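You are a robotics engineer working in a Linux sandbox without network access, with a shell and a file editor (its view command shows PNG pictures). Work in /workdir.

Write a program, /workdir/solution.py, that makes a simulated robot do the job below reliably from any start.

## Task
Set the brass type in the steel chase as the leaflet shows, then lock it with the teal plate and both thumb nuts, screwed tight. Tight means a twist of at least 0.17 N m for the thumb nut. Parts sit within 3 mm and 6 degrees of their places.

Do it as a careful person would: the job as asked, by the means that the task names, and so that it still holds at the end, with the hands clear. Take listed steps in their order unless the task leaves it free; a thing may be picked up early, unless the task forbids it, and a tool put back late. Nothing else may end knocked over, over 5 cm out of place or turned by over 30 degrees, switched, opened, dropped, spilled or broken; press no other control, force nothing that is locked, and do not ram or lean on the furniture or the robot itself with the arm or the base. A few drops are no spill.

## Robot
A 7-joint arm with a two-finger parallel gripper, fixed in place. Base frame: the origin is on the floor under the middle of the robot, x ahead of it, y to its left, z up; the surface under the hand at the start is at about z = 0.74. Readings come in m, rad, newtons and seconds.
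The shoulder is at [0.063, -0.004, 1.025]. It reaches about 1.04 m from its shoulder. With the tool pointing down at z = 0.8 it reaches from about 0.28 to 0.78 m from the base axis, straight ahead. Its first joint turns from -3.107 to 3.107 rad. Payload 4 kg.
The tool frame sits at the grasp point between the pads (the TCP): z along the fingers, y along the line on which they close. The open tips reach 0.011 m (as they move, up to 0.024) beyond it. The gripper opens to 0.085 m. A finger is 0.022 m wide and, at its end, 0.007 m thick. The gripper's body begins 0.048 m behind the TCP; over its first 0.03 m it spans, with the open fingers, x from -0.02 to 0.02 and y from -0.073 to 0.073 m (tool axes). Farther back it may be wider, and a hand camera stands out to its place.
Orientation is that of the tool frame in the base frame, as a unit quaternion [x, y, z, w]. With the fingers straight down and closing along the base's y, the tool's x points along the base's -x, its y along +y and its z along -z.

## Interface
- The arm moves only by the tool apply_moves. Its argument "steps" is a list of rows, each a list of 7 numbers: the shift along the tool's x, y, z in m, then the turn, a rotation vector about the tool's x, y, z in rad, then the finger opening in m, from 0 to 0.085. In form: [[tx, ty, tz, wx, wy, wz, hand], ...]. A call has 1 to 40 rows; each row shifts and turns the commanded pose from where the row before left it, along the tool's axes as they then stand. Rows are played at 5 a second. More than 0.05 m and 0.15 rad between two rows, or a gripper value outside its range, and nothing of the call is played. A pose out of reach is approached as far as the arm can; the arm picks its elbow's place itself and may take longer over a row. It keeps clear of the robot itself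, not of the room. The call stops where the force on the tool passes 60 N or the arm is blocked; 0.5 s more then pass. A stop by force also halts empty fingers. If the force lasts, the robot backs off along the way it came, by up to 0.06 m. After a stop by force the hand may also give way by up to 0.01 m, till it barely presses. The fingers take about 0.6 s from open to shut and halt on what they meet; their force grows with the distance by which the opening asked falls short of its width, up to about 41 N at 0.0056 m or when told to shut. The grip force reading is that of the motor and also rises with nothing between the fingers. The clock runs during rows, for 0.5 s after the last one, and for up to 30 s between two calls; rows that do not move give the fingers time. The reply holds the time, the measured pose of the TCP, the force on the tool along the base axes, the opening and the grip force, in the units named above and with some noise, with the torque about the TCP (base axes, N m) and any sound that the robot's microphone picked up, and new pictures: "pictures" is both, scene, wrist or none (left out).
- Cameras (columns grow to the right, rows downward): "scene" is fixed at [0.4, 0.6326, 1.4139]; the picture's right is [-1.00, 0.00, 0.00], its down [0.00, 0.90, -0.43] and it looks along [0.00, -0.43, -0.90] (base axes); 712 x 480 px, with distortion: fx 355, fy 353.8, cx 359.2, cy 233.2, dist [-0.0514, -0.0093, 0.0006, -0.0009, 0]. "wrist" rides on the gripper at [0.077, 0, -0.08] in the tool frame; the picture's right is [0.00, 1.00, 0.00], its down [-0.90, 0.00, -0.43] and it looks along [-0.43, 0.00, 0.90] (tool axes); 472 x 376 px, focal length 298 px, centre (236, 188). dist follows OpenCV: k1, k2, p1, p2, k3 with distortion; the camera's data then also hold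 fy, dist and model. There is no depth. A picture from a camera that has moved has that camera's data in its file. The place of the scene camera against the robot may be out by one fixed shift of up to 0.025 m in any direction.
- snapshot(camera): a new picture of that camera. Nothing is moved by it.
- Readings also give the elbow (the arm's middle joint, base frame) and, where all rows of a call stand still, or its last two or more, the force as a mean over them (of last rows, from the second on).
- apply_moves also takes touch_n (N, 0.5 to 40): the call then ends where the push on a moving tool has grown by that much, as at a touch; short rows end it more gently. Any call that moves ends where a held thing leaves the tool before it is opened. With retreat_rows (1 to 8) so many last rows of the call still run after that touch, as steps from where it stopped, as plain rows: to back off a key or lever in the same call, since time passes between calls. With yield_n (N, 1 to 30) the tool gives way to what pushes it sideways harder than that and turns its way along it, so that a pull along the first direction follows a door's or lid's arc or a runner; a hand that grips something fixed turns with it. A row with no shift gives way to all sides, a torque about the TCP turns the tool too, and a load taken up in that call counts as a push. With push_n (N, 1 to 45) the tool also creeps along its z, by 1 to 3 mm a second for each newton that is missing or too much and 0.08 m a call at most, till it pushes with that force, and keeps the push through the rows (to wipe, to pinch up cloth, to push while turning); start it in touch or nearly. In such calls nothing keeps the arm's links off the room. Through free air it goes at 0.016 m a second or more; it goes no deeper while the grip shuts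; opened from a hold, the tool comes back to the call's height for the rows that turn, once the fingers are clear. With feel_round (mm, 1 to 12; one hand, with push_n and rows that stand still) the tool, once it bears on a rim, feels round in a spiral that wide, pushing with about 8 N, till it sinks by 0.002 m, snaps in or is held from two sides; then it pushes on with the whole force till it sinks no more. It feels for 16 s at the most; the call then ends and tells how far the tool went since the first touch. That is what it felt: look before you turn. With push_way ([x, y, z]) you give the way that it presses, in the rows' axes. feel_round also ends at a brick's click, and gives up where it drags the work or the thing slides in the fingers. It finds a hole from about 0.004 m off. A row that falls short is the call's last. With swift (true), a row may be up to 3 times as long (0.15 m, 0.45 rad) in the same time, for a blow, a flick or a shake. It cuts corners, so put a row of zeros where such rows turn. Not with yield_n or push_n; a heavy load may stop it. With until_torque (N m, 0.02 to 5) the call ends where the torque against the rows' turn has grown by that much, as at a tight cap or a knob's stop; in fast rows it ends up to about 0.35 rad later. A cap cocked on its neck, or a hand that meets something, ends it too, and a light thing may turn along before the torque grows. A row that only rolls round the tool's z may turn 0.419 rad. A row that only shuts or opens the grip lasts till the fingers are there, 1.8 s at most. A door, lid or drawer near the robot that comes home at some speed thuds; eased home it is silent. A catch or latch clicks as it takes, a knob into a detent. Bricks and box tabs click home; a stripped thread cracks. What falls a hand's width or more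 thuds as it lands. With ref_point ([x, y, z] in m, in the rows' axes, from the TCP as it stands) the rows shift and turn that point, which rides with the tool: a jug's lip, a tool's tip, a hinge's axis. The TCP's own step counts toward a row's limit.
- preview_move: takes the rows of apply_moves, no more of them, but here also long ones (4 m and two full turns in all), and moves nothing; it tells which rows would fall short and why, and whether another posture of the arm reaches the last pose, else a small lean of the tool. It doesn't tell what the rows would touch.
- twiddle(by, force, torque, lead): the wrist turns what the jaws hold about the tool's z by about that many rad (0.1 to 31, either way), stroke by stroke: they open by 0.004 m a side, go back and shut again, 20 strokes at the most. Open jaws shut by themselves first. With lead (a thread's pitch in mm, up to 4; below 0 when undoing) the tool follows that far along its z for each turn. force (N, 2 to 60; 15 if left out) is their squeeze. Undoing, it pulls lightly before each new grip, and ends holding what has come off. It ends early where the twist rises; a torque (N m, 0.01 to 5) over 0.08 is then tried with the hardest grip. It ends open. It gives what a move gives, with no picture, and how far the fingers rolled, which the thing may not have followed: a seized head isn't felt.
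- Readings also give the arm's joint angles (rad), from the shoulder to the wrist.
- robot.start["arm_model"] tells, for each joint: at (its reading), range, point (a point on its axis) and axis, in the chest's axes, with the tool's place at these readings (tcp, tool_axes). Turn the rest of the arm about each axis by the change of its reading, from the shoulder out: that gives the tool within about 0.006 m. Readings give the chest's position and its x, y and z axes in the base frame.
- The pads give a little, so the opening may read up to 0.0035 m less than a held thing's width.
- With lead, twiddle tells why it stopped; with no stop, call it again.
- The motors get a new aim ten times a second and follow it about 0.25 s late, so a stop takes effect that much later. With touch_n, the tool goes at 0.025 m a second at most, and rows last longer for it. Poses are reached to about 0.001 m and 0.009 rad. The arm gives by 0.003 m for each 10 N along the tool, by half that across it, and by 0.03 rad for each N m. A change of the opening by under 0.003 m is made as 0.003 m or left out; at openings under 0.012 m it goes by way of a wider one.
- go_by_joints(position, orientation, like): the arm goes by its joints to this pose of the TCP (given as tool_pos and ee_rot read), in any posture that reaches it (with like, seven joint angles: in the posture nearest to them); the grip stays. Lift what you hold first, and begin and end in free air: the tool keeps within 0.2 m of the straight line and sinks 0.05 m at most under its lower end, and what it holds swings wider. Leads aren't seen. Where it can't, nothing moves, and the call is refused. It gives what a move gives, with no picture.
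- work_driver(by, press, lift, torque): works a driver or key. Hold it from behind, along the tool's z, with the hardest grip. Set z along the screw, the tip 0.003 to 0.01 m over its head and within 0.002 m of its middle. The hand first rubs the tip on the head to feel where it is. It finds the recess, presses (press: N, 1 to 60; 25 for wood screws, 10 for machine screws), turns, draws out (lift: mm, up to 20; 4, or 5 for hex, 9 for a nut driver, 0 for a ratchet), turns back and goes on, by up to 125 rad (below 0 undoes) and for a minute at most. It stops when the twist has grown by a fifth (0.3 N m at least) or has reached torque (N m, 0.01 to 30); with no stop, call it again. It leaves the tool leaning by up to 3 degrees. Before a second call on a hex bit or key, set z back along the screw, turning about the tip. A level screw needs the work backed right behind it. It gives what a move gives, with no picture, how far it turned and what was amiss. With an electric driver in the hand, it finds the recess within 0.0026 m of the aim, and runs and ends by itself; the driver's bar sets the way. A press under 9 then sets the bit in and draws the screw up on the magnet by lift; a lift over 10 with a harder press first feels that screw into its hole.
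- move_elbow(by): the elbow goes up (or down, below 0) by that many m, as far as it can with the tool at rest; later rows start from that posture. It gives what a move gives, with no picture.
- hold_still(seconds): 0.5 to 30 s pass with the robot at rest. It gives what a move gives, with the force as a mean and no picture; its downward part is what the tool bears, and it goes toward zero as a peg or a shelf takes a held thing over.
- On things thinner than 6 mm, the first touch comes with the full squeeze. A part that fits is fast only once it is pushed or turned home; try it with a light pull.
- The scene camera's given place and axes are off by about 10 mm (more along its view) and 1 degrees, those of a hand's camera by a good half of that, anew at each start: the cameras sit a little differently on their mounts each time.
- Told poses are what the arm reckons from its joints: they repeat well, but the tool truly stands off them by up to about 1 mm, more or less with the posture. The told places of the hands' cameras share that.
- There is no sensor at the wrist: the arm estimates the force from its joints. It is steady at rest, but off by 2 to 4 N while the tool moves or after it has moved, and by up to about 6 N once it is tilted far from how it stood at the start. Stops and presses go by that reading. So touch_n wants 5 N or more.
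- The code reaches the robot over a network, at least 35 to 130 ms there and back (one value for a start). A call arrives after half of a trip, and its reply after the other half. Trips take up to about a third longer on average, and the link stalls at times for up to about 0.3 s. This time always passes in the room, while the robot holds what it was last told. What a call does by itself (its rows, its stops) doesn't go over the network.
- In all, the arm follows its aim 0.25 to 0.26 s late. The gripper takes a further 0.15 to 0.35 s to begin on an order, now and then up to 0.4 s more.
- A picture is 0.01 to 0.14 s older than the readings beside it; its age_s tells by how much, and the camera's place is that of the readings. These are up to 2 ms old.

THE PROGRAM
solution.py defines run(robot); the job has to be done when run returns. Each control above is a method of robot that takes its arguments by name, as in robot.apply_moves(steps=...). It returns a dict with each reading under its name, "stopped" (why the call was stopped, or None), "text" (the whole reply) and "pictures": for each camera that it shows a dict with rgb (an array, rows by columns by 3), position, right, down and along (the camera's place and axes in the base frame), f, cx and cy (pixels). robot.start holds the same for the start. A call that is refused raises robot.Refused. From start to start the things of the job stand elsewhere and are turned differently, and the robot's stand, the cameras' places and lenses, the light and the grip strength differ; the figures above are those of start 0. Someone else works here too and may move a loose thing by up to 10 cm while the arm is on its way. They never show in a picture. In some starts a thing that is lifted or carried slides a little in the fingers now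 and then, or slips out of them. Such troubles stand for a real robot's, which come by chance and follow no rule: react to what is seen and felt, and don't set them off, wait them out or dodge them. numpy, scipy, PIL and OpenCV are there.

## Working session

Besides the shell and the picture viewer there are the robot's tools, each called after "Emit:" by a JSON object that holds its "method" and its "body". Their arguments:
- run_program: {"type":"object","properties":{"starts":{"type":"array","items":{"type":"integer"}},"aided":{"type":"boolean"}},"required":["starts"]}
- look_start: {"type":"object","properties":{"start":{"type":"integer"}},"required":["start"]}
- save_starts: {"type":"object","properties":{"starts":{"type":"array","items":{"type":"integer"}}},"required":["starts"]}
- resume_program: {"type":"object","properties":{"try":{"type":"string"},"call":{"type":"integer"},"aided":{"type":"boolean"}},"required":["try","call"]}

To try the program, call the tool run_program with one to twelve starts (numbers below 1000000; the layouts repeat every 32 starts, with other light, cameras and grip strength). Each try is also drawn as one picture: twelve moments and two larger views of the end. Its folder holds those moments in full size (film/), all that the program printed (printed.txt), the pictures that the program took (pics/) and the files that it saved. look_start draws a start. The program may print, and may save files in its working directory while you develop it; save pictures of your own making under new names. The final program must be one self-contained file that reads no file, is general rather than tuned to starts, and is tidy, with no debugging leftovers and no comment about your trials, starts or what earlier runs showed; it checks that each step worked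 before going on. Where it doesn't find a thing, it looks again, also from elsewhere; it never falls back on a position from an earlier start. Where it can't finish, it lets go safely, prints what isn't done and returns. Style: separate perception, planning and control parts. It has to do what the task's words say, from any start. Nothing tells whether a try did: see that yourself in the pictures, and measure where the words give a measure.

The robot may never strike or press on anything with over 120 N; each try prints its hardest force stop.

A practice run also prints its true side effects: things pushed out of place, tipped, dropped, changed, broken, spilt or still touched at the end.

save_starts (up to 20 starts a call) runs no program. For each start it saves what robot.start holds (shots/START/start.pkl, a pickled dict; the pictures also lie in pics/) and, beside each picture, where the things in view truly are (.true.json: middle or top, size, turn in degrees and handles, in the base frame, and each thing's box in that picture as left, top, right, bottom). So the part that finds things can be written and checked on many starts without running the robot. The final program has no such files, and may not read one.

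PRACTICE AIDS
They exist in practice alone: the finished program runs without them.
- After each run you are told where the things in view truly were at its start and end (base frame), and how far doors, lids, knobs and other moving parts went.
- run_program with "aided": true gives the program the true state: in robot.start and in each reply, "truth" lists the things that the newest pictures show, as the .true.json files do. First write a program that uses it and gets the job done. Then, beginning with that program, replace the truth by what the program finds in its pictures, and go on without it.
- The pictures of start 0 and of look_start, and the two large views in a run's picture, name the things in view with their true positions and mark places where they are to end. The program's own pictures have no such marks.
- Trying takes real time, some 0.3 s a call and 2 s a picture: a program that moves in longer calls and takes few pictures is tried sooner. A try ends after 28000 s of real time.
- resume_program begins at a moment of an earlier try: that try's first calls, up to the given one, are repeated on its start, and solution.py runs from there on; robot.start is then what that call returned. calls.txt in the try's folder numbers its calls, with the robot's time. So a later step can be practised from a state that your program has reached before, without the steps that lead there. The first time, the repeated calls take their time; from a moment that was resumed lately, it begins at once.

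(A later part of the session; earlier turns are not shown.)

```bash
cd /workdir; cat src/j_job.py src/h_arm.py
```

```text
# =============================================================================
# The job
# =============================================================================

class GiveUp(Exception):
    """The job cannot be finished."""


def chase_guesses(arm):
    """Look over the table from high up, from ever more places. Yields the pictures and a rough pose of the chase."""
    views = []
    for reach, bearings in ((0.55, (0.5, 0.15, -0.2)), (0.45, (-0.35, 0.0, 0.35)), (0.62, (0.35, 0.0, -0.25))):
        fresh = []
        for way in bearings:
            T = viewpoint(SHOULDER * (1, 1, 0) + reach * level(way) + TABLE_Z * UP, 0.39, way + np.pi)
            if arm.move(T) if views or fresh else arm.go_by_joints(T):
                fresh.append(arm.look())
        if not fresh:
            continue
        views += fresh
        arm.camera.mount = rough_mount(views)
        for view in views:
            view.mount_at(arm.camera.mount)
        score, chase = max(map(rough_chase, fresh), key=lambda match: match[0])
        if score > 0.16:
            yield list(views), chase


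def measure_chase(arm, high_views, chase):
    """Find the leaflet, go round the chase and calibrate the camera. Returns the world and the pictures, or None."""
    middle = carry(chase, CHASE_MIDDLE)
    for aside in (-0.25, -0.08, 0.08, 0.25):
        T = plan_view(middle + (0.22, aside, 0.07), 0.36, 0.45, 0.0, arm.joints, lambda T: T[2, 3] > TABLE_Z + 0.27)
        if T is not None and arm.move(T):
            high_views.append(arm.look())
    world = World(Bench(chase, find_leaflet(high_views, TABLE_Z)))
    hand, views = Hand(arm, world), []
    for yaw, slant, distance in ((90, 0.44, 0.17), (90, 0.1, 0.24), (132, 0.35, 0.22), (180, 0.44, 0.22),
                                 (222, 0.44, 0.22), (270, 0.1, 0.22), (270, 0.44, 0.17), (320, 0.44, 0.22)):
        T = viewpoint(middle, distance, np.radians(yaw), slant)
        if reachable(T) and hand.is_free(T):
            views += hand.look_from(T)
    for _, chase in sorted(map(rough_chase, views[1::2]), key=lambda match: -match[0]):
        mount, focal = arm.camera.mount, arm.camera.focal
        chase, share = calibrate(views, high_views, chase)
        if share > 0.7:
            return World(Bench(chase, find_leaflet(high_views, chase[2, 3] - CHASE_BASE))), views
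        arm.camera.mount, arm.camera.focal = mount, focal
    hand.withdraw()
    return None


def get_bearings(arm):
    for high_views, chase in chase_guesses(arm):
        found = measure_chase(arm, high_views, chase)
        if found is not None:
            return found
    raise GiveUp("the chase was not found")


class Job:
    """Fills the places one after another: look, plan, act, check."""

    ATTEMPTS = 30

    def __init__(self, arm, world):
        self.arm, self.world = arm, world
        self.hand = Hand(arm, world)
        self.surveys, self.attempts, self.misses = 0, [0] * len(PLACES), [[] for _ in PLACES]

    def look_at(self, point, distance, slant=0.0, directions=(0.0,)):
        """Pictures of a point from those of the directions that the hand can get to."""
        views = []
        for toward in directions:
            T = plan_view(point, distance, slant, toward, self.arm.joints, self.is_free_for_view)
            if T is not None:
                views += self.hand.look_from(T)
        return views

    def look_round(self, point, distance, slant, directions):
        """As look_at, in the order that spares the last joint a long way back."""
        ordered = sorted(directions, key=lambda way: (way - bearing(point)) % (2 * np.pi), reverse=bool(self.arm.joints[6] > 0))
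        return self.look_at(point, distance, slant, ordered)

    def is_free_for_view(self, T):
        return air_limits(self.world).clearance(T, hand_shapes(WIDE_OPEN)) > 3 * MM

    def sweep(self):
        """Pictures of the whole bench; each further sweep looks from another side."""
        bench, views = self.world.bench, []
        slant, toward = 0.4 * (self.surveys > 0), 2.1 * self.surveys
        self.surveys += 1
        for ahead, asides in ((0.125, np.linspace(0.36, -0.38, 6)), (0.0, np.linspace(-0.42, 0.42, 7)),
                              (-0.125, np.linspace(0.36, -0.38, 6))):
            for aside in asides:
                views += self.look_at(bench.middle + (ahead, aside, -CHASE_BASE), 0.25, slant, [toward])
        return views

    def first_survey(self, chase_views):
        world, views = self.world, self.sweep()
        seeing = [view for view in views if view.sees(world.bench.middle)]
        chase, _ = calibrate(chase_views + seeing, [view for view in views if view not in seeing], world.chase)
        world.bench = Bench(chase, world.bench.leaflet)
        self.arm.camera.table_colour = table_colour(views)
        world.bench.find_boards(views)
        world.update(views)

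    def search(self, point):
        """Look anew at all that lies within a hand's breadth of a point."""
        spot = np.array([*point[:2], self.world.bench.table])
        views = self.look_round(spot, 0.27, 0.4, bearing(spot) + np.radians((45, 135, 225, 315)))
        if len(views) > 1:
            self.world.update(views, spot, 0.13)

    def examine(self, part):
        """Look closely at a part from several sides. Returns the loose part that lies there now, or None."""
        if part.known:
            slant, directions = 0.6, bearing(part.p) + np.radians((65, 180, 295))
        else:
            flat = squared_to(part.T, UP)
            side = flat[:3, abs(flat[2, :3]).argmin()]
            slant, directions = 0.85, np.arctan2(side[1], side[0]) + np.radians((0, 90, 180, 270))
        views = self.look_round(part.p, 0.14 + 0.7 * max(part.kind.size), slant, directions)
        if len(views) < 2:
            raise Mishap(f"there is no clear look at the {part.kind.name}", part.p)
        self.world.update(views, part.p, 0.04)
        return self.world.part_at(part.p, 0.02)

    def rearrange(self, part, place):
        """Turn or shift a part, or else one of its neighbours, or else push it to where it can be gripped."""
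        hand, world = self.hand, self.world
        move = plan_rearranging(part, place, world)
        if move is None:
            part, move = plan_clearing(part, world) or (part, None)
        if move is not None:
            hand.take(part, move[0])
            return hand.put_down(move[1])
        stroke = plan_shoving(part, world)
        if stroke is None:
            world.setbacks.append(part.T)
            raise Mishap(f"there is no way to take the {part.kind.name}", part.p)
        hand.shove(*stroke)
        self.search(part.p + (stroke[1] - stroke[0])[:3, 3] / 2)

    def fit(self, part, grasp, number):
        """Take a part to its place."""
        hand, world = self.hand, self.world
        place = PLACES[number][1]
        hand.take(part, grasp)
        world.doubted.add(number)
        if number in NUTS:
            hand.screw_on(place)
        elif number == PLATE:
            hand.lay_plate(place)
        else:
            hand.set_type(place)
            world.check_place(number, [self.arm.look()])

    def tighten(self, number):
        """Tighten a nut that stands on its stud, and see that it has gone down; else take it off again."""
        hand, world = self.hand, self.world
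        tight = hand.tighten(world.started[number], PLACES[number][1])
        self.examine(world.in_place(number))
        if number not in world.started:
            raise Mishap("the nut has left its stud", world.in_place(number).p)
        nut = world.started.pop(number)
        if tight and world.sits_in(nut, number):
            return world.filled.add(number)
        world.doubted.add(number)
        hand.unscrew(nut)
        raise Mishap("the nut did not run down its stud")

    def advance(self, number):
        """Do one thing toward filling a place."""
        world = self.world
        kind, place = PLACES[number]
        if number in world.doubted:
            self.examine(world.in_place(number))
            return world.doubted.discard(number)
        if number in world.started:
            return self.tighten(number)
        thought = in_the_way(number, world) or choose_part(kind, world, self.misses[number])
        if thought is None:
            if self.surveys > 4:
                raise GiveUp(f"no {kind.name} was found")
            return world.update(self.sweep())
        part = self.examine(thought)
        if number in world.filled or number in world.started:
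            return
        if part is None:
            raise Mishap(f"the {thought.kind.name} is not where it was seen", thought.p)
        if part.known and part.kind is not kind:
            self.misses[number].append(part.p)
            is_plain = part.flat and part.uprightness == 1 and not world.bench.is_on_chase(part.p)
            if part is in_the_way(number, world) or thought.known and not is_plain:
                self.rearrange(part, next(T for other, T in PLACES if other is part.kind))
            return
        grasp = plan_fitting(part, place, world, surroundings(world, part))
        if grasp is not None and world.setbacks_near(grasp.goal) < 2:
            self.fit(part, grasp, number)
        else:
            self.rearrange(part, place)

    def empty_hand(self):
        """Stand down whatever the hand still holds."""
        hand, world = self.hand, self.world
        for _ in range(4):
            if hand.held is None:
                return
            end = plan_standing_down(hand.held, hand.grasp, self.arm.T, world)
            try:
                hand.put_down(end)
            except Mishap as mishap:
                print("Trouble:", mishap)
                if mishap.point is None:
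                    world.setbacks.append(end.T)
                if hand.held is None:
                    self.search(self.arm.T[:3, 3])
        if hand.held is not None:
            raise GiveUp("a part could not be put down")

    def recover(self, mishap):
        print("Trouble:", mishap)
        self.empty_hand()
        if mishap.point is not None:
            self.search(mishap.point)

    def fill(self, count):
        """Fill the first so many places, in their order."""
        while self.world.open_places() and self.world.open_places()[0] < count:
            number = self.world.open_places()[0]
            self.attempts[number] += 1
            if self.attempts[number] > self.ATTEMPTS:
                raise GiveUp(f"the {PLACES[number][0].name} would not go into its place")
            try:
                self.advance(number)
            except Mishap as mishap:
                self.recover(mishap)

    def work(self):
        """Set the type, look it over once more, and lock it."""
        self.fill(PLATE)
        self.search(self.world.bench.middle)
        self.fill(len(PLACES))

    def finish(self):
        """Let go of anything that is still held, clear the work and say what is not done."""
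        hand = self.hand
        with contextlib.suppress(Mishap):
            if hand.held is not None:
                hand.creep(shift(z=self.world.bench.table - self.arm.T[2, 3]) @ self.arm.T)
                hand.let_go(8 * MM)
        with contextlib.suppress(Mishap):
            hand.withdraw()
        missing = [PLACES[number][0].name for number in self.world.open_places()]
        print("Not in place: " + ", ".join(missing) if missing else "The type is set and locked.")


def run(robot):
    arm = Arm(robot)
    try:
        world, chase_views = get_bearings(arm)
    except (GiveUp, Mishap) as trouble:
        return print("Nothing is done:", trouble)
    job = Job(arm, world)
    try:
        job.first_survey(chase_views)
        job.work()
    except (GiveUp, robot.Refused) as trouble:
        print("Giving up:", trouble)
    finally:
        job.finish()


# =============================================================================
# Control: the arm
# =============================================================================

class Arm:
    """Straight moves, guarded pushes, the grip and the wrist camera."""

    def __init__(self, robot):
        self.robot = robot
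        self.camera = Camera(robot.start["pictures"]["wrist"])
        self.aim = WIDE_OPEN
        self.note(robot.start)

    def note(self, reply):
        self.reply = reply
        self.T = pose(Rotation.from_quat(reply["ee_rot"]).as_matrix(), reply["tool_pos"])
        self.opening = reply["opening"]
        self.force = np.array(reply["contact_force"])
        self.joints = np.array(reply["joint angles"])

    def call(self, control, **arguments):
        """Use one of the robot's controls. Returns whether it ran to its end."""
        try:
            self.note(control(**arguments))
        except self.robot.Refused:
            return False
        return not self.reply["stopped"] and not any("out of reach" in key for key in self.reply)

    def play(self, steps, rest=0, **options):
        """Play steps in the tool's frame. Returns whether all of them ran."""
        rows = [[*map(float, step), self.aim] for step in steps] + [[0.0] * 6 + [self.aim]] * rest
        return all(self.call(self.robot.apply_moves, steps=rows[k:k + 40], **options) for k in range(0, len(rows), 40))

    def follow(self, poses, **options):
        links = [inverse(a) @ b for a, b in zip([self.T] + poses, poses)]
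        return self.play([(*T[:3, 3], *turn_vector(T[:3, :3])) for T in links], **options)

    def move(self, *goals, step=0.045, **options):
        """Go through the goals on straight lines."""
        poses = [self.T]
        for goal in goals:
            poses += straight_path(poses[-1], goal, step)
        return self.follow(poses[1:], **options)

    def push(self, vector, step=MM, **options):
        """Shift the commanded pose by a vector in base axes, slowly."""
        n = max(1, int(np.ceil(np.linalg.norm(vector) / step)))
        return self.play([(*(self.T[:3, :3].T @ vector / n), 0, 0, 0)] * n, **options)

    def grip(self, opening, rest=3):
        self.aim = float(np.clip(opening, 0, WIDE_OPEN))
        self.play([], rest=rest)

    def twiddle(self, angle, pitch, torque):
        """Turn a nut between the fingers, on or off. Returns whether the twist reached the torque."""
        self.note(self.robot.twiddle(by=angle, lead=float(np.copysign(pitch, angle)), torque=torque))
        self.aim = self.opening
        return "torque asked for" in (self.reply["stopped"] or "")

    def raise_elbow(self):
        self.call(self.robot.move_elbow, by=0.1)

    def is_twisted(self):
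        """Whether the arm has strayed far from the posture that the planner reckons with."""
        meant = joint_angles(self.T)
        return abs(self.joints[2]) > 1.0 or meant is not None and abs(meant - self.joints).max() > 1.4

    def go_by_joints(self, T):
        return self.call(self.robot.go_by_joints, position=T[:3, 3].tolist(), like=joint_angles(T).tolist(),
                         orientation=Rotation.from_matrix(T[:3, :3]).as_quat().tolist())

    def look(self):
        self.play([], rest=1, pictures="wrist")
        return View(self.reply, self.camera)
```

```bash
cd /workdir; cat src/i_hand.py; cat dev/dv.sh
```

```text
# =============================================================================
# Control: handling parts
# =============================================================================

ENTRY_GAP = 2.5 * MM
THREAD_PITCH = 1.0

# A nut is tight at 0.17 N m. It has to take the first torque, and is given the second if the grip allows.
PROOF_TORQUE, LAST_TORQUE = 0.23, 0.33
NUT_OPENING = 0.038

# How far a held part may have moved, in the tool's axes: without and with a turn between the pads.
HOLD_SLACKS = np.array([(0.7 * MM, 0.2 * MM, 3 * MM, 0.003, 0.003, 0.003), (2 * MM, 0.2 * MM, 1.5 * MM, 0.005, 0.06, 0.005)])


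class Mishap(Exception):
    """A step did not work. Round point, if one is given, things may no longer lie as they were seen."""

    def __init__(self, what, point=None):
        super().__init__(what)
        self.point = point


class Hand:
    """The arm at work on the bench. held is the part between the fingers, in the tool's frame."""

    def __init__(self, arm, world):
        self.arm, self.world = arm, world
        self.held, self.grasp, self.width = None, None, 0.0
        self.early_touch, self.missed = 0.0, []

    @property
    def shapes(self):
        return hand_shapes(round(max(self.arm.aim, self.arm.opening), 3), self.held)

    def above(self, T):
        return lifted(T, self.shapes, self.world)

    def is_free(self, T):
        return air_limits(self.world).clearance(T, self.shapes) > 3 * MM

    def check_grip(self, went_well=True):
        """Raise a Mishap if the held part has left the fingers."""
        arm = self.arm
        if self.held and not went_well:
            arm.play([], rest=2)
        if self.held and arm.opening < self.width - 4 * MM:
            name, self.held = self.held.kind.name, None
            raise Mishap(f"the {name} slipped out of the fingers", arm.T[:3, 3])

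    def check(self, went_well, doing):
        """Raise a Mishap if the held part has left the fingers or the arm was stopped."""
        self.check_grip(went_well)
        if not went_well:
            raise Mishap(f"the arm was stopped while {doing}")

    def rise(self):
        top = self.above(self.arm.T)
        if top[2, 3] > self.arm.T[2, 3] + 2 * MM:
            self.check(self.arm.move(top, step=0.015), "rising")

    def keep_posture(self):
        """Bring the elbow back up if it has wandered, and untwist the arm high over the table."""
        arm, bench = self.arm, self.world.bench
        if abs(arm.joints[2]) > 0.4:
            arm.raise_elbow()
        if arm.is_twisted():
            hub = hub_pose(bench.middle, 0.42, bench.table + 0.25)
            self.check_grip(arm.move(shift(z=0.04) @ arm.T))
            for start in (pose(arm.T[:3, :3], hub[:3, 3]), hub, shift(z=0.1) @ hub):
                self.check_grip(arm.move(start))
                if arm.T[2, 3] > bench.table + 0.16 and arm.go_by_joints(hub):
                    break
        self.check_grip()

    def travel(self, goal, opening=None):
        """Go through the air to a pose, and open or shut empty jaws on the way."""
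        self.rise()
        self.keep_posture()
        if opening is not None:
            self.arm.aim = opening
        route = plan_route(self.arm.T, goal, self.shapes, self.world, self.held is not None)
        if route is None:
            raise Mishap("there is no free way")
        self.check(self.arm.move(*route, step=0.03 if self.held else 0.045), "travelling")

    def look_from(self, T):
        """A list with the picture from this pose, or an empty one if the hand does not get there."""
        try:
            self.travel(T, WIDE_OPEN)
        except Mishap:
            return []
        return [self.arm.look()]

    def withdraw(self):
        """Lift the hand well clear of the table."""
        bench = self.world.bench
        self.rise()
        self.travel(hub_pose(bench.middle, 0.42, bench.table + 0.25))

    def creep(self, goal, touch=12.0):
        """Go straight to a pose near things. Returns whether nothing was in the way."""
        went_well = self.arm.move(goal, step=0.005, touch_n=touch)
        self.check_grip()
        return went_well

    def steady(self, goal, slack=0.3 * MM):
        """Take out what the last move left of its error."""
        for _ in range(2):
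            if distance_across(self.arm.T[:3, 3], goal[:3, 3]) > slack:
                self.check(self.arm.move(goal, rest=1), "lining up")

    def let_go(self, spare):
        self.held = None
        self.arm.grip(self.width + spare)

    def hover_over(self, part, grasp):
        """Stand over a grasp and check in a picture that the part is there. Returns the grasp on it as seen.

        A part that was missed from here before, and then found again, is hidden by glare rather than gone.
        """
        world = self.world
        start = pose(p=0.02 * approach(grasp.goal)) @ grasp.goal
        self.travel(lifted(start, hand_shapes(grasp.opening), world), grasp.opening)
        slack = levelly(2 * MM, 0.1) if part.flat else levelly(MM, 0.02)
        seen = confirm(grasp.part, [self.arm.look()], world.bench, world.parts(part), slack)
        if seen is None and all(distance_across(part.p, point) > 5 * MM for point in self.missed):
            self.missed.append(part.p)
            raise Mishap(f"the {part.kind.name} is not where it was seen", part.p)
        return grasp.on(seen or grasp.part)

    def take(self, part, grasp):
        arm, name = self.arm, part.kind.name
        grasp = self.hover_over(part, grasp)
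        self.world.setbacks.append(grasp.goal)
        if not self.creep(grasp.goal):
            raise Mishap(f"the fingers met something on their way to the {name}", part.p)
        arm.grip(grasp.width - 8 * MM)
        if abs(arm.opening - grasp.width) > (2.5 if part.known else 5) * MM:
            arm.grip(grasp.opening)
            raise Mishap(f"the fingers did not shut on the {name}", part.p)
        T = squared_to(inverse(arm.T) @ grasp.part.T, np.array([0.0, 1.0, 0.0]))
        T[1, 3] = 0.0
        self.held, self.grasp, self.width, self.early_touch = grasp.part.at(T), grasp, arm.opening, 0.0
        self.world.loose.remove(part)
        if not self.creep(pose(p=0.015 * approach(arm.T)) @ arm.T, touch=25):
            self.let_go(grasp.spare)
            raise Mishap(f"the {name} is stuck", part.p)
        self.rise()
        self.world.setbacks.pop()

    def put_down(self, end):
        """Stand the held part where end lies. If it touches equally early on two spots, it hangs that much lower."""
        goal = end.T @ inverse(self.held.T)
        self.travel(self.above(goal))
        self.creep(shift(z=-2 * MM) @ goal)
        early = self.arm.T[2, 3] - goal[2, 3]
        if early > 0.012 and abs(early - self.early_touch) > 3 * MM:
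            self.early_touch = early
            self.world.setbacks.append(end.T)
            raise Mishap(f"the spot for the {end.kind.name} is not free", end.p)
        self.let_go(self.grasp.spare)
        self.world.loose.append(end)
        self.rise()

    def shove(self, start, end, opening):
        """Push a part along with the finger tips."""
        self.world.setbacks.append(start)
        self.travel(self.above(start), opening)
        if self.creep(start):
            self.creep(end, touch=15)
            back = start[:3, 3] - end[:3, 3]
            self.arm.push(3 * MM * back / np.linalg.norm(back))
        self.rise()

    def bring(self, place):
        """Hold the part over its place, and see how it sits in the fingers and where the chase stands."""
        world = self.world
        self.travel(self.above(shift(z=0.012) @ world.chase @ place @ inverse(self.held.T)))
        view = self.arm.look()
        self.check_grip()
        expected = self.held.at(view.tool @ self.held.T)
        seen, tipped = [confirm(expected, [view], world.bench, [], slack, view.tool[:3, :3]) for slack in HOLD_SLACKS]
        if seen is not None:
            self.held = seen.at(inverse(view.tool) @ seen.T)
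        if seen is None or tipped is None or not holds_well(self.held, inverse(view.tool) @ tipped.T, self.grasp):
            raise Mishap(f"the {expected.kind.name} has slid in the fingers")
        if not world.refit_chase([view], levelly(1.5 * MM, 0.02), [seen]):
            raise Mishap("the chase is not as it was seen", world.bench.middle)

    def over_place(self, place, height, gap=0.0):
        """The tool pose that holds the part at a height over its place and a gap short of it."""
        return self.world.chase @ shift(gap, 0, height) @ place @ inverse(self.held.T)

    def height_over(self, place):
        return self.arm.T[2, 3] - self.over_place(place, 0.0)[2, 3]

    def push_home(self, stroke):
        """Push along the channel, then ease off so that the row does not spring back when it is let go."""
        arm, way = self.arm, -self.world.chase[:3, 0]
        start = arm.T[:3, 3]
        self.check(arm.push(stroke * way, rest=1), "pushing home")
        strain = stroke - (arm.T[:3, 3] - start) @ way
        if strain > 0.6 * MM:
            arm.push((0.3 * MM - strain) * way)

    def set_type(self, place):
        """Lower a die or spacer into its channel and push it home."""
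        arm = self.arm
        self.bring(shift(x=ENTRY_GAP) @ place)
        mouth = self.over_place(place, RAIL_HEIGHT + 2.5 * MM, ENTRY_GAP)
        if not self.creep(mouth):
            raise Mishap("something is in the way in the chase", carry(self.world.chase, place[:3, 3]))
        self.steady(mouth, 0.4 * MM)
        arm.push(-5.5 * MM * UP, step=2 * MM, rest=1)
        for aside in (1, -2, 3, -4):
            if self.height_over(place) > RAIL_HEIGHT - 1.2 * MM:
                arm.push(aside * MM * self.world.chase[:3, 1], rest=1)
        self.check_grip()
        if self.height_over(place) > RAIL_HEIGHT - 1.2 * MM:
            raise Mishap("the part does not enter its channel", carry(self.world.chase, place[:3, 3]))
        self.creep(self.over_place(place, -MM, ENTRY_GAP), touch=15)
        self.push_home(ENTRY_GAP + 1.5 * MM)
        self.let_go(5.5 * MM)
        self.rise()

    def find_studs(self, place, rim):
        """Lower the held plate or nut onto the studs, whose tops it meets at a height over its place."""
        self.bring(place)
        goal = self.over_place(place, rim + 1.5 * MM)
        if not self.creep(goal):
            raise Mishap("something lies on the studs", goal[:3, 3])
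        self.steady(goal)
        self.arm.play([], rest=10, push_n=6, feel_round=2.5)
        self.check_grip()
        if self.height_over(place) > rim - 1.2 * MM:
            raise Mishap(f"the {self.held.kind.name} did not go onto the thread")

    def lay_plate(self, place):
        """Start the plate on the studs, let it slide down and press it onto the chase's floor."""
        arm, world = self.arm, self.world
        self.find_studs(place, STUD_HEIGHT)
        self.let_go(8 * MM)
        self.rise()
        opening = 0.035
        R = arm.T[:3, :3] @ rot_z(np.pi / 2)
        top = carry(world.chase, (STUD_X, 0, PLATE_SIZE[2] + tip_reach(opening)))
        press = max((pose(R, top), pose(R @ rot_z(np.pi), top)), key=joint_room)
        self.travel(self.above(shift(z=0.02) @ press), opening)
        self.creep(shift(z=-2 * MM) @ press)
        seated = arm.T[2, 3] < press[2, 3] + 1.5 * MM
        self.rise()
        if not seated:
            raise Mishap("the plate does not go down", top)

    def over_stud(self, seat, height):
        """The tool pose, turned as it is now, whose fingers hold a nut that stands a height over its seat."""
        R = rot_z(lean_and_yaw(self.arm.T[:3, :3])[1]) @ DOWN
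        return pose(R, seat + (height - NUT_HEIGHT / 2 + NUT_HOLD + tip_reach(2 * NUT_RADIUS)) * UP)

    def run_down(self, seat):
        """Turn the nut between the open fingers. Returns whether it took the proof torque."""
        for _ in range(6):
            self.check(self.arm.move(self.over_stud(seat, 2.5 * MM), rest=1), "lining up")
            if self.arm.twiddle(4 * np.pi, THREAD_PITCH, PROOF_TORQUE):
                return True
        return False

    def screw_on(self, place):
        """Start the held nut on its stud and run it down."""
        self.find_studs(place, STUD_HEIGHT - PLATE_SIZE[2])
        if self.height_over(place) < 1.5 * MM:
            self.held, self.grasp = self.held.turned_over(), self.grasp.turned_over()
            raise Mishap("the nut is upside down: it slides over the thread")
        seat = np.append(carry(self.arm.T, self.held.p)[:2], (self.world.chase @ place)[2, 3])
        self.held = None
        self.arm.twiddle(2 * np.pi, THREAD_PITCH, PROOF_TORQUE)
        self.run_down(seat)
        self.rise()

    def reach_round(self, nut):
        """Lower the open fingers round a nut that stands on its stud."""
        goal = pose(hub_pose(nut.p, 0, 0)[:3, :3], self.over_stud(nut.p, 2.5 * MM)[:3, 3])
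        self.travel(lifted(goal, hand_shapes(NUT_OPENING), self.world), NUT_OPENING)
        if not self.creep(goal):
            raise Mishap("the fingers met something on their way to the nut", nut.p)

    def tighten(self, nut, place):
        """Turn a nut that is on its stud already. Returns whether it took the proof torque."""
        self.reach_round(nut)
        tight = self.run_down(np.append(nut.p[:2], (self.world.chase @ place)[2, 3]))
        if tight:
            self.arm.twiddle(1.0, THREAD_PITCH, LAST_TORQUE)
        self.rise()
        return tight

    def unscrew(self, nut):
        """Take a nut off its stud and hold it."""
        arm = self.arm
        self.reach_round(nut)
        for _ in range(6):
            arm.twiddle(-4 * np.pi, THREAD_PITCH, 2 * PROOF_TORQUE)
            if arm.opening < 2 * NUT_RADIUS + 2 * MM:
                break
        else:
            raise Mishap("the nut does not come off", nut.p)
        arm.grip(2 * NUT_RADIUS - 8 * MM)
        self.grasp = Grasp(nut, (NUT_HOLD - NUT_HEIGHT / 2) * UP, DOWN, 2 * NUT_RADIUS)
        self.held, self.width = nut.at(inverse(self.grasp.tool)), arm.opening
        if not self.creep(shift(z=0.015) @ arm.T, touch=15):
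            self.let_go(0.012)
            raise Mishap("the nut does not come off", nut.p)
#!/bin/bash
# dv.sh run from to
awk -v a=$2 -v b=$3 '{n=substr($1,2)+0; if(n>=a && n<=b) print}' /workdir/runs/$1/dev.txt | grep -v "check [0-9]* True" | sed 's/the commanded pose[^F]*F/F/; s/the force on the tool changed by as much as was asked/touch/; s/stopped in row/row/; s/  */ /g' | cut -c1-${4:-170}
```

```bash
cd /workdir; cat src/e_parts.py | head -420
```

```text
# =============================================================================
# Perception: finding the parts
# =============================================================================

class Part:
    """A part where it was last seen. A die whose glyph was not legible has only a stand-in kind.

    flat tells that it rests on one of its faces, handled how often the robot has stood it down.
    """

    def __init__(self, kind, T, score=0.0, known=True):
        self.kind, self.T, self.score, self.known = kind, T, score, known
        self.flat = False
        self.handled = 0

    @property
    def p(self):
        return self.T[:3, 3]

    @property
    def box(self):
        return self.T, self.kind.half

    @property
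    def corners(self):
        return carry(self.T, CORNERS * self.kind.half)

    @property
    def uprightness(self):
        """1 where it stands as it will in the chase, 0 on its side, -1 upside down."""
        return round(max(T[2, 2] for T in self.poses()))

    def poses(self):
        """All the poses that look the same."""
        return [self.T @ pose(R) for R in self.kind.turns]

    def is_double_of(self, other):
        """Whether both are too close together to be two things."""
        stacked = abs(self.p[2] - other.p[2]) > 0.014 and not self.kind.name == other.kind.name == "nut"
        return distance_across(self.p, other.p) < 0.011 and not stacked

    def at(self, T):
        twin = copy.copy(self)
        twin.T = T
        return twin

    def turned_over(self):
        return self.at(self.T @ TURN_OVER)

    def fit(self, views, slack, **options):
        """The part moved onto its edges in the pictures, and the share of them that was found."""
        if self.kind.name == "nut" and np.mean([self.T[:3, 2] @ (view.eye - self.p) for view in views]) < 0:
            twin, share = self.turned_over().fit(views, slack, **options)
            return twin.turned_over(), share
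        edges = self.kind.edges if self.known else self.kind.outline
        T, share = fit_edges(views, self.T, edges, self.kind.blocks(), slack, **options)
        return self.at(T), share


class Evidence:
    """The agreement maps of a view, without the pixels that known things account for."""

    def __init__(self, view, bench):
        self.view = bench.prepare(view)
        self.free = view.seen.copy()
        self.stack = None

    def account_for(self, part):
        """Blank a part out. What lies on the plate stays, as its colour tells it from that."""
        rest = np.ones_like(self.free)
        paint(self.view, rest, part.corners, 0.0)
        if part.kind.material == TEAL:
            rest[self.view.agreement[[BRASS, WOOD, FACE]].max(0) > 0.5] = 1
        self.free *= rest
        self.stack = None

    def maps(self):
        """All maps in one tall image with blank borders; its second channel marks usable pixels."""
        if self.stack is None:
            both = np.stack([self.view.agreement * self.free, np.broadcast_to(self.free, self.view.agreement.shape)], -1)
            self.stack = np.vstack(np.pad(both, ((0, 0), (1, 1), (1, 1), (0, 0))))
        return self.stack

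    def layer(self, image):
        return np.dstack([image * self.free, self.free])

    def partness(self):
        return self.layer(self.view.agreement[[BRASS, WOOD, FACE]].max(0))


def project_many(view, points, Rs, ps):
    """The pixels of a shape's points for many poses at once."""
    R = (view.T[:3, :3].T @ Rs).astype(np.float32)
    t = ((ps - view.eye) @ view.T[:3, :3]).astype(np.float32)
    c = R @ points.T.astype(np.float32) + t[:, :, None]
    scale = np.float32(view.camera.focal) / np.maximum(c[:, 2], 1e-3)
    return c[:, 0] * scale + np.float32(view.camera.centre[0]), c[:, 1] * scale + np.float32(view.camera.centre[1])


def skin_scores(skin, Rs, ps, evidence):
    """For each pose: the area that agrees with the pictures less that which does not, and the area seen."""
    points, normals, areas, kinds = skin
    sums = np.zeros((len(Rs), 2))
    for e in evidence:
        rows, columns = e.free.shape
        to_eye = np.einsum("bji,bj->bi", Rs, e.view.eye - ps)
        facing = to_eye @ normals.T / np.linalg.norm(to_eye, axis=1, keepdims=True)
        front = facing.max(0, initial=0) > 0
        if not front.any():
            continue
        u, v = project_many(e.view, points[front], Rs, ps)
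        v = np.clip(v + 1, 0, rows + 1) + (kinds[front] * (rows + 2)).astype(np.float32)
        values = cv2.remap(e.maps(), np.clip(u + 1, 0, columns + 1), v, cv2.INTER_LINEAR)
        weights = np.clip(facing[:, front], 0, None) * areas[front] / np.linalg.norm(e.view.eye - ps[0])
        sums += (weights[:, None] @ values)[:, 0]
    return sums.T


def climb(score, T, spread, rounds=7, count=160):
    """Search round a pose for the highest score; spread gives the shifts and turns to begin with."""
    random = np.random.default_rng(0)
    mean, root = np.zeros(6), np.diag(spread)
    for _ in range(rounds):
        steps = mean + random.standard_normal((count, 6)) @ root
        steps[0] = mean
        scores = score(turn(steps[:, 3:]) @ T[:3, :3], T[:3, 3] + steps[:, :3])
        best = steps[np.argsort(-scores)[:count // 7]]
        root = np.linalg.cholesky(0.75 * np.cov(best.T) + 0.25 * root.T @ root + 1e-14 * np.eye(6)).T
        mean = best.mean(0)
    T = pose(turn(mean[3:]) @ T[:3, :3], T[:3, 3] + mean[:3])
    return T, float(score(T[None, :3, :3], T[None, :3, 3])[0])


class GlyphMatch:
    """Correlates a die's glyph, as it would look from each view near a given pose, with the pictures."""

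    CELL = 0.6 * MM

    def __init__(self, kind, T, evidence):
        self.terms = []
        nx, ny = (kind.half[:2] / self.CELL).astype(int)
        x, y = np.meshgrid(np.arange(-nx, nx + 1) * self.CELL, np.arange(-ny, ny + 1) * self.CELL)
        points = np.stack([x, y, np.full(x.shape, kind.half[2])], -1)
        for e in evidence:
            to_eye = carry(inverse(T), e.view.eye) - kind.half[2] * UP
            distance = np.linalg.norm(to_eye)
            if to_eye[2] < 0.4 * distance:
                continue
            lag = to_eye[:2] / to_eye[2] * RELIEF
            top, middle, foot = [self.stencil(kind, x.shape, k * lag) for k in (0, 0.5, 1)]
            look = np.maximum(top, 0.25 * np.maximum(middle, foot))
            look = cv2.GaussianBlur(look, (0, 0), 0.6 * distance / e.view.camera.focal / self.CELL)
            used = (abs(points[..., :2] - lag) < kind.half[:2] - 0.7 * MM).all(-1) | (top > 0.5)
            pixels = e.view.project(carry(T, points))
            clear = sample(e.free, pixels, border=cv2.BORDER_CONSTANT) > 0.9
            if (clear & used).sum() > 0.7 * used.sum():
                used &= clear
                look = look[used] - look[used].mean()
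                weight = used.sum() * self.CELL ** 2 * to_eye[2] / distance ** 2
                self.terms.append((e.view, points[used], look / np.linalg.norm(look), weight))
        self.weight = sum(term[3] for term in self.terms)

    @classmethod
    def stencil(cls, kind, shape, offset):
        fine = np.zeros((shape[0] * 4, shape[1] * 4), np.uint8)
        middle = np.array(fine.shape[::-1]) / 2 - 0.5
        loops = [(((np.array(loop) * MM + offset) * 4 / cls.CELL + middle) * 16).astype(np.int32) for loop in kind.glyph]
        cv2.fillPoly(fine, loops, 255, shift=4)
        return cv2.resize(fine, shape[::-1], interpolation=cv2.INTER_AREA).astype(np.float32) / 255

    def __call__(self, Rs, ps):
        total = np.zeros(len(Rs))
        for view, points, look, weight in self.terms:
            values = cv2.remap(view.light, *project_many(view, points, Rs, ps), cv2.INTER_LINEAR)
            values -= values.mean(1, keepdims=True)
            total += weight * (values @ look) / (np.linalg.norm(values, axis=1) + 1e-6)
        return total / max(self.weight, 1e-9)


def polish(kind, T, evidence, spread, rounds=6):
    """The best pose near T by colours and glyph. Returns it, its score and the glyph's correlation."""
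    match = GlyphMatch(kind, T, evidence) if kind.glyph else None
    weight = 2.0 * match.weight if match else 0.0

    def score(Rs, ps):
        total = skin_scores(kind.fine_skin, Rs, ps, evidence)[0]
        return total + weight * (match(Rs, ps) - 0.6) if weight else total

    T, value = climb(score, T, spread, rounds, 100)
    return T, value, float(match(T[None, :3, :3], T[None, :3, 3])[0]) if weight else None


def read_die(stand_in, T, evidence):
    """Tell which die this is and which way its glyph points, where a view shows its face."""
    names = ["border"] if stand_in.name == "border" else [name for name in GLYPHS if name != "border"]
    steps = np.array(list(itertools.product(np.arange(-2, 3) * 1.2 * MM, np.arange(-2, 3) * 1.2 * MM, (-0.2, -0.1, 0, 0.1, 0.2))))
    spins = turn(steps[:, 2:] * UP)
    facing = sorted(evidence, key=lambda e: -T[:3, 2] @ (e.view.eye - T[:3, 3]) / np.sum((e.view.eye - T[:3, 3]) ** 2))
    readings = []
    for name in names:
        kind = KINDS[name]
        for quarter in range(0, 4 // len(kind.turns), 2 if name == "border" else 1):
            start = T @ pose(rot_z(quarter * np.pi / 2))
            match = GlyphMatch(kind, start, facing[:2])
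            if match.terms:
                Rs, ps = start[:3, :3] @ spins, carry(start, steps * (1, 1, 0))
                scores = match(Rs, ps)
                readings.append((scores.max(), kind, pose(Rs[scores.argmax()], ps[scores.argmax()])))
    readings.sort(key=lambda reading: -reading[0])
    fits = [(kind, *polish(kind, start, evidence, freely(0.8 * MM, 0.06)))
            for score, kind, start in readings[:4] if score > max(0.5, readings[0][0] - 0.15)]
    fits = [fit for fit in fits if fit[3] is not None and fit[3] > 0.7]
    if not fits:
        return None
    kind, T, score, _ = max(fits, key=lambda fit: fit[2])
    return Part(kind, T, score)


def face_contrast(kind, T, evidence):
    """How strongly light and dark mix where a die in this pose has its face: about 0 on a plain side, 1 at most."""
    cells = np.array(list(itertools.product(np.linspace(-0.75, 0.75, 12), repeat=2)))
    points = carry(T, np.c_[cells * kind.half[:2], np.full(len(cells), kind.body[1][2])])
    contrasts = [0.0]
    for e in evidence:
        to_eye, pixels = e.view.eye - points[0], e.view.project(points)[None]
        usable = sample(e.partness()[..., 0], pixels, border=cv2.BORDER_CONSTANT) > 0.3
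        if to_eye @ T[:3, 2] > 0.25 * np.linalg.norm(to_eye) and usable.mean() > 0.4:
            dark, bright = np.percentile(sample(e.view.light, pixels)[usable], (12, 80))
            contrasts.append(1 - dark / (bright + 1))
    return max(contrasts)


def find_face(part, evidence):
    """A die whose glyph was not read, turned so that its face is on the side that shows one, or else hidden."""
    kind, views = part.kind, [e.view for e in evidence]
    middle = shift(z=-RELIEF / 2)
    body = part.fit(views, freely(2 * MM, 0.2), reaches=(6, 4, 3))[0].T @ middle
    sides = [body @ pose(R) @ inverse(middle) for R in kind.rests]
    contrasts = [face_contrast(kind, T, evidence) for T in sides]
    T = sides[np.argmax(contrasts)] if max(contrasts) > 0.55 else min(sides, key=lambda T: T[2, 2])
    guesses = [("border", 0)] if kind.name == "border" else itertools.product("TKO", (0, np.pi / 2))
    twins = [Part(KINDS[name], T @ pose(rot_z(angle)), part.score, known=False) for name, angle in guesses]
    best = max((twin.fit(views, freely(2 * MM, 0.2), reaches=(6, 4, 3, 2)) for twin in twins), key=lambda fit: fit[1])[0]
    return read_die(best.kind, best.T, evidence) or best


def read_nut(spot, evidence, bench):
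    """The nut near a spot if the pictures show its dark bore in a bright ring, else None."""
    kind, views = KINDS["nut"], [e.view for e in evidence]
    rings = np.array([(x, y, 0) for r in (1.8, 4.8, 8) for x, y in arc(0, 0, r * MM, r * MM, 0, 315, 8)])

    def contrast(Rs, ps):
        lights = [cv2.remap(v.light, *project_many(v, rings, Rs, ps), cv2.INTER_LINEAR) for v in views]
        ratios = [light[:, :8].mean(1) / (np.sort(light[:, 8:])[:, :4].mean(1) + 1) for light in lights]
        return 1 - np.minimum(ratios, 1.5).mean(0)

    span = np.arange(-12, 12.1, 1.2) * MM
    heights = np.arange(0.011, bench.ground(spot[None])[0] - bench.table + 0.028, 3 * MM)
    ps = (*spot[:2], bench.table) + np.array(list(itertools.product(span, span, heights)))
    start = pose(p=ps[contrast(np.tile(np.eye(3), (len(ps), 1, 1)), ps).argmax()])
    top, score = climb(contrast, start, np.array([MM] * 3 + [0] * 3), 4)
    if score < 0.45:
        return None
    leans = [np.zeros(3)] + [0.33 * level(a) for a in np.radians(np.arange(0, 360, 60))]
    guesses = [Part(kind, top @ pose(turn(lean)) @ shift(z=-kind.half[2])) for lean in leans]
    nut, share = max((guess.fit(views, freely(2 * MM, 0.15)) for guess in guesses), key=lambda fit: fit[1])
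    return nut if share > 0.35 else None


def streaks(part, views, covers):
    """How strongly the sides of a block show streaks that run along its y."""
    steps, strengths = np.linspace(-0.8, 0.8, 14), []
    for view, axis, sign in itertools.product(views, (0, 2), (-1, 1)):
        local = np.zeros((14, 14, 3))
        local[..., 1], local[..., 2 - axis], local[..., axis] = steps, steps[:, None], sign
        points, to_eye = carry(part.T, local * part.kind.half), view.eye - part.p
        pixels = view.project(points)
        if (sign * part.T[:3, axis] @ to_eye > 0.4 * np.linalg.norm(to_eye) and view.inside(pixels).all()
                and not hidden(points.reshape(-1, 3), view.eye, covers + view.fingers()).any()):
            light = np.log(sample(cv2.GaussianBlur(view.rgb[..., :2].sum(-1), (0, 0), 1), pixels) + 8)
            near, far = [profile - np.polyval(np.polyfit(steps, profile, 1), steps)
                         for profile in (light[:, :7].mean(1), light[:, 7:].mean(1))]
            strengths.append(np.mean(near * far))
    return np.median(strengths or [0.0])


def by_grain(spacer, views, covers):
    """The pose of a spacer, whose section is square: the more upright one, unless the grain says otherwise."""
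    twins = (spacer, spacer.at(spacer.T @ pose(rot_x(np.pi / 2))))
    upright, rolled = sorted(twins, key=lambda twin: -abs(twin.T[2, 2]))
    is_rolled = streaks(rolled, views, covers) > 0.0015 and streaks(upright, views, covers) < 0.0012
    return rolled.T if is_rolled else upright.T


def same_way_up(nut, before):
    """The pose of a nut, whose two ends look alike: as the nut that lay there before, if one did."""
    is_over = any(old.kind is nut.kind and distance_across(old.p, nut.p) < 0.02 and old.T[:3, 2] @ nut.T[:3, 2] < -0.5
                  for old in before)
    return nut.turned_over().T if is_over else nut.T


def rough_poses(kind, rest, spot, evidence, bench):
    """The best of many poses in which a kind of part could rest near a spot."""
    offsets = np.linspace(-1, 1, 7) * (0.024 if kind.name == "border" else 0.008)
    steps = np.array(list(itertools.product(offsets, offsets, np.radians(np.arange(0, 180, 15)))))
    ps = (spot + steps) * (1, 1, 0)
    ps[:, 2] = bench.ground(ps) + abs(rest[2]) @ kind.half
    Rs = turn(steps[:, 2:] * UP) @ rest
    scores = skin_scores(kind.coarse_skin, Rs, ps, evidence)[0]
    return scores.max(), pose(Rs[scores.argmax()], ps[scores.argmax()])


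def doubt_of(kind, T, evidence):
    """What a guess has to make up for by its size alone."""
    return 0.4 * skin_scores(kind.coarse_skin, T[None, :3, :3], T[None, :3, 3], evidence)[1, 0]


def merit(part, evidence):
    return part.score - doubt_of(part.kind, part.T, evidence)


def nut_on_rim(die, evidence, bench):
    """The nut that stands on its rim, if that explains the pictures far better than an unread die does."""
    kind = KINDS["nut"]
    start = rough_poses(kind, rot_y(np.pi / 2), die.p, evidence, bench)[1]
    nut = Part(kind, *polish(kind, start, evidence, levelly(2 * MM, 0.12))[:2])
    is_better = nut.score > 1.05 * die.score and agreement_of(nut, evidence) > agreement_of(die, evidence) + 0.25
    return nut if is_better else None


def best_guess(spot, rests, evidence, bench):
    """The die or spacer that best explains the pictures round a spot, if it lies about as one of the rests; or None."""
    guesses = sorted(((*rough_poses(kind, rest, spot, evidence, bench), kind) for kind, rest in rests),
                     key=lambda guess: -guess[0])
    fits = []
    for score, T, kind in guesses[:7]:
        if score > max(0.5 * guesses[0][0], 0):
            spread = freely(0.012 * max(kind.size) ** 0.4, 0.003 / max(kind.size))
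            spread[3:5] = 0.003 / min(kind.size[:2])
            fits.append((kind, *climb(lambda Rs, ps: skin_scores(kind.coarse_skin, Rs, ps, evidence)[0], T, spread)))
    parts = []
    fits = sorted(((score - doubt_of(kind, T, evidence), kind, T) for kind, T, score in fits), key=lambda fit: -fit[0])
    likely = [fit for fit in fits[:4] if fit[0] >= fits[0][0] - 0.4 * abs(fits[0][0])]
    likely += [fit for fit in fits[len(likely):] if fit[1].name == "border" and fit[2][2, 2] > 0.8]
    for score, kind, T in likely:
        part = read_die(kind, T, evidence) if kind.glyph else None
        if part is None:
            T, score, _ = polish(kind, T, evidence, freely(MM, 0.05))
            part = Part(kind, T, score, known=not kind.glyph)
        parts.append(part)
    return max(parts, key=lambda part: merit(part, evidence), default=None)


def identify(spot, evidence, bench):
    """The die, spacer or nut that best explains the pictures round a spot, or None."""
    kinds = [KINDS[name] for name in ("K", "border", "spacer")]
    best = best_guess(spot, [(kind, rest) for kind in kinds for rest in kind.rests], evidence, bench)
    if best is None:
        return read_nut(spot, evidence, bench)
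    if bench.is_on_chase(best.p):
        wedged = best_guess(best.p, [(kind, rest) for kind in kinds for rest in kind.edge_rests], evidence, bench)
        best = max(best, wedged or best, key=lambda part: merit(part, evidence))
    if best.known:
        return best
    nut = read_nut(best.p, evidence, bench)
    if nut is not None and agreement_of(nut, evidence) > agreement_of(best, evidence) - 0.1:
        return nut
    best = find_face(best, evidence)
    return best if best.known else nut_on_rim(best, evidence, bench) or best


def settle(part, evidence, bench):
    """Sharpen a part's pose, and lay it exactly flat if it rests on one of its faces."""
    views = [e.view for e in evidence]
    part = part.fit(views, freely(2 * MM, 0.1), reaches=(4, 3, 2, 2))[0]
    flat = part.at(squared_to(part.T, UP))
    sway = abs(part.corners - flat.corners)[:, 2].max()
    grounds = np.unique(bench.ground(np.vstack([part.corners, part.p])))
    bottom = flat.corners[:, 2].min()
    ground = grounds[abs(grounds - bottom).argmin()]
    doubt = 1 if part.known else 2
    if sway > (3 if len(grounds) == 1 else 1.2) * MM * doubt or abs(ground - bottom) > 2.5 * MM * doubt:
        return part
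    flat.T[2, 3] += ground - bottom
    flat.flat = True
    return flat.fit(views, levelly(2 * MM, 0.1), reaches=(3, 2))[0]


def agreement_of(part, evidence, covers=()):
    """How well the part's outline, where no cover hides it, is filled with its colours: from -1 to 1."""
    skin, sums = part.kind.fine_skin, np.zeros((2, 1))
    for e in evidence:
        clear = ~hidden(carry(part.T, skin[0]), e.view.eye, covers)
        sums += skin_scores([column[clear] for column in skin], part.T[None, :3, :3], part.p[None], [e])
    return float(sums[0, 0] / (sums[1, 0] + 1e-9))


def nearest_evidence(evidence, point, count=6):
    seeing = [e for e in evidence if e.view.sees(point, 5)]
    return sorted(seeing, key=lambda e: np.linalg.norm(e.view.eye - point))[:count]


def from_above(maps, pixels):
    """The mean of the views' maps, each a value and a weight, on a grid."""
    sums = sum(sample(m, p, border=cv2.BORDER_CONSTANT) for m, p in zip(maps, pixels))
    return sums[..., 0] / (sums[..., 1] + 0.3)


def read_plate(T, evidence, bench):
    """The plate near a pose, turned so that its holes are where the pictures show them, and how well it fits."""
    kind = KINDS["plate"]
    T, score, _ = polish(kind, T, evidence, freely(4 * MM, 0.06), 10)
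    holes = [(HOLE_X + dx * MM, s * STUD_Y + dy * MM, kind.half[2])
             for s in (-1, 1) for dx in (-2, 0, 2) for dy in (-2, 0, 2)]

    def tealness(side):
        return sum(sample(e.layer(e.view.agreement[TEAL] - 1)[..., 0], e.view.project(carry(side.T, holes))[None]).sum()
                   for e in evidence)
```

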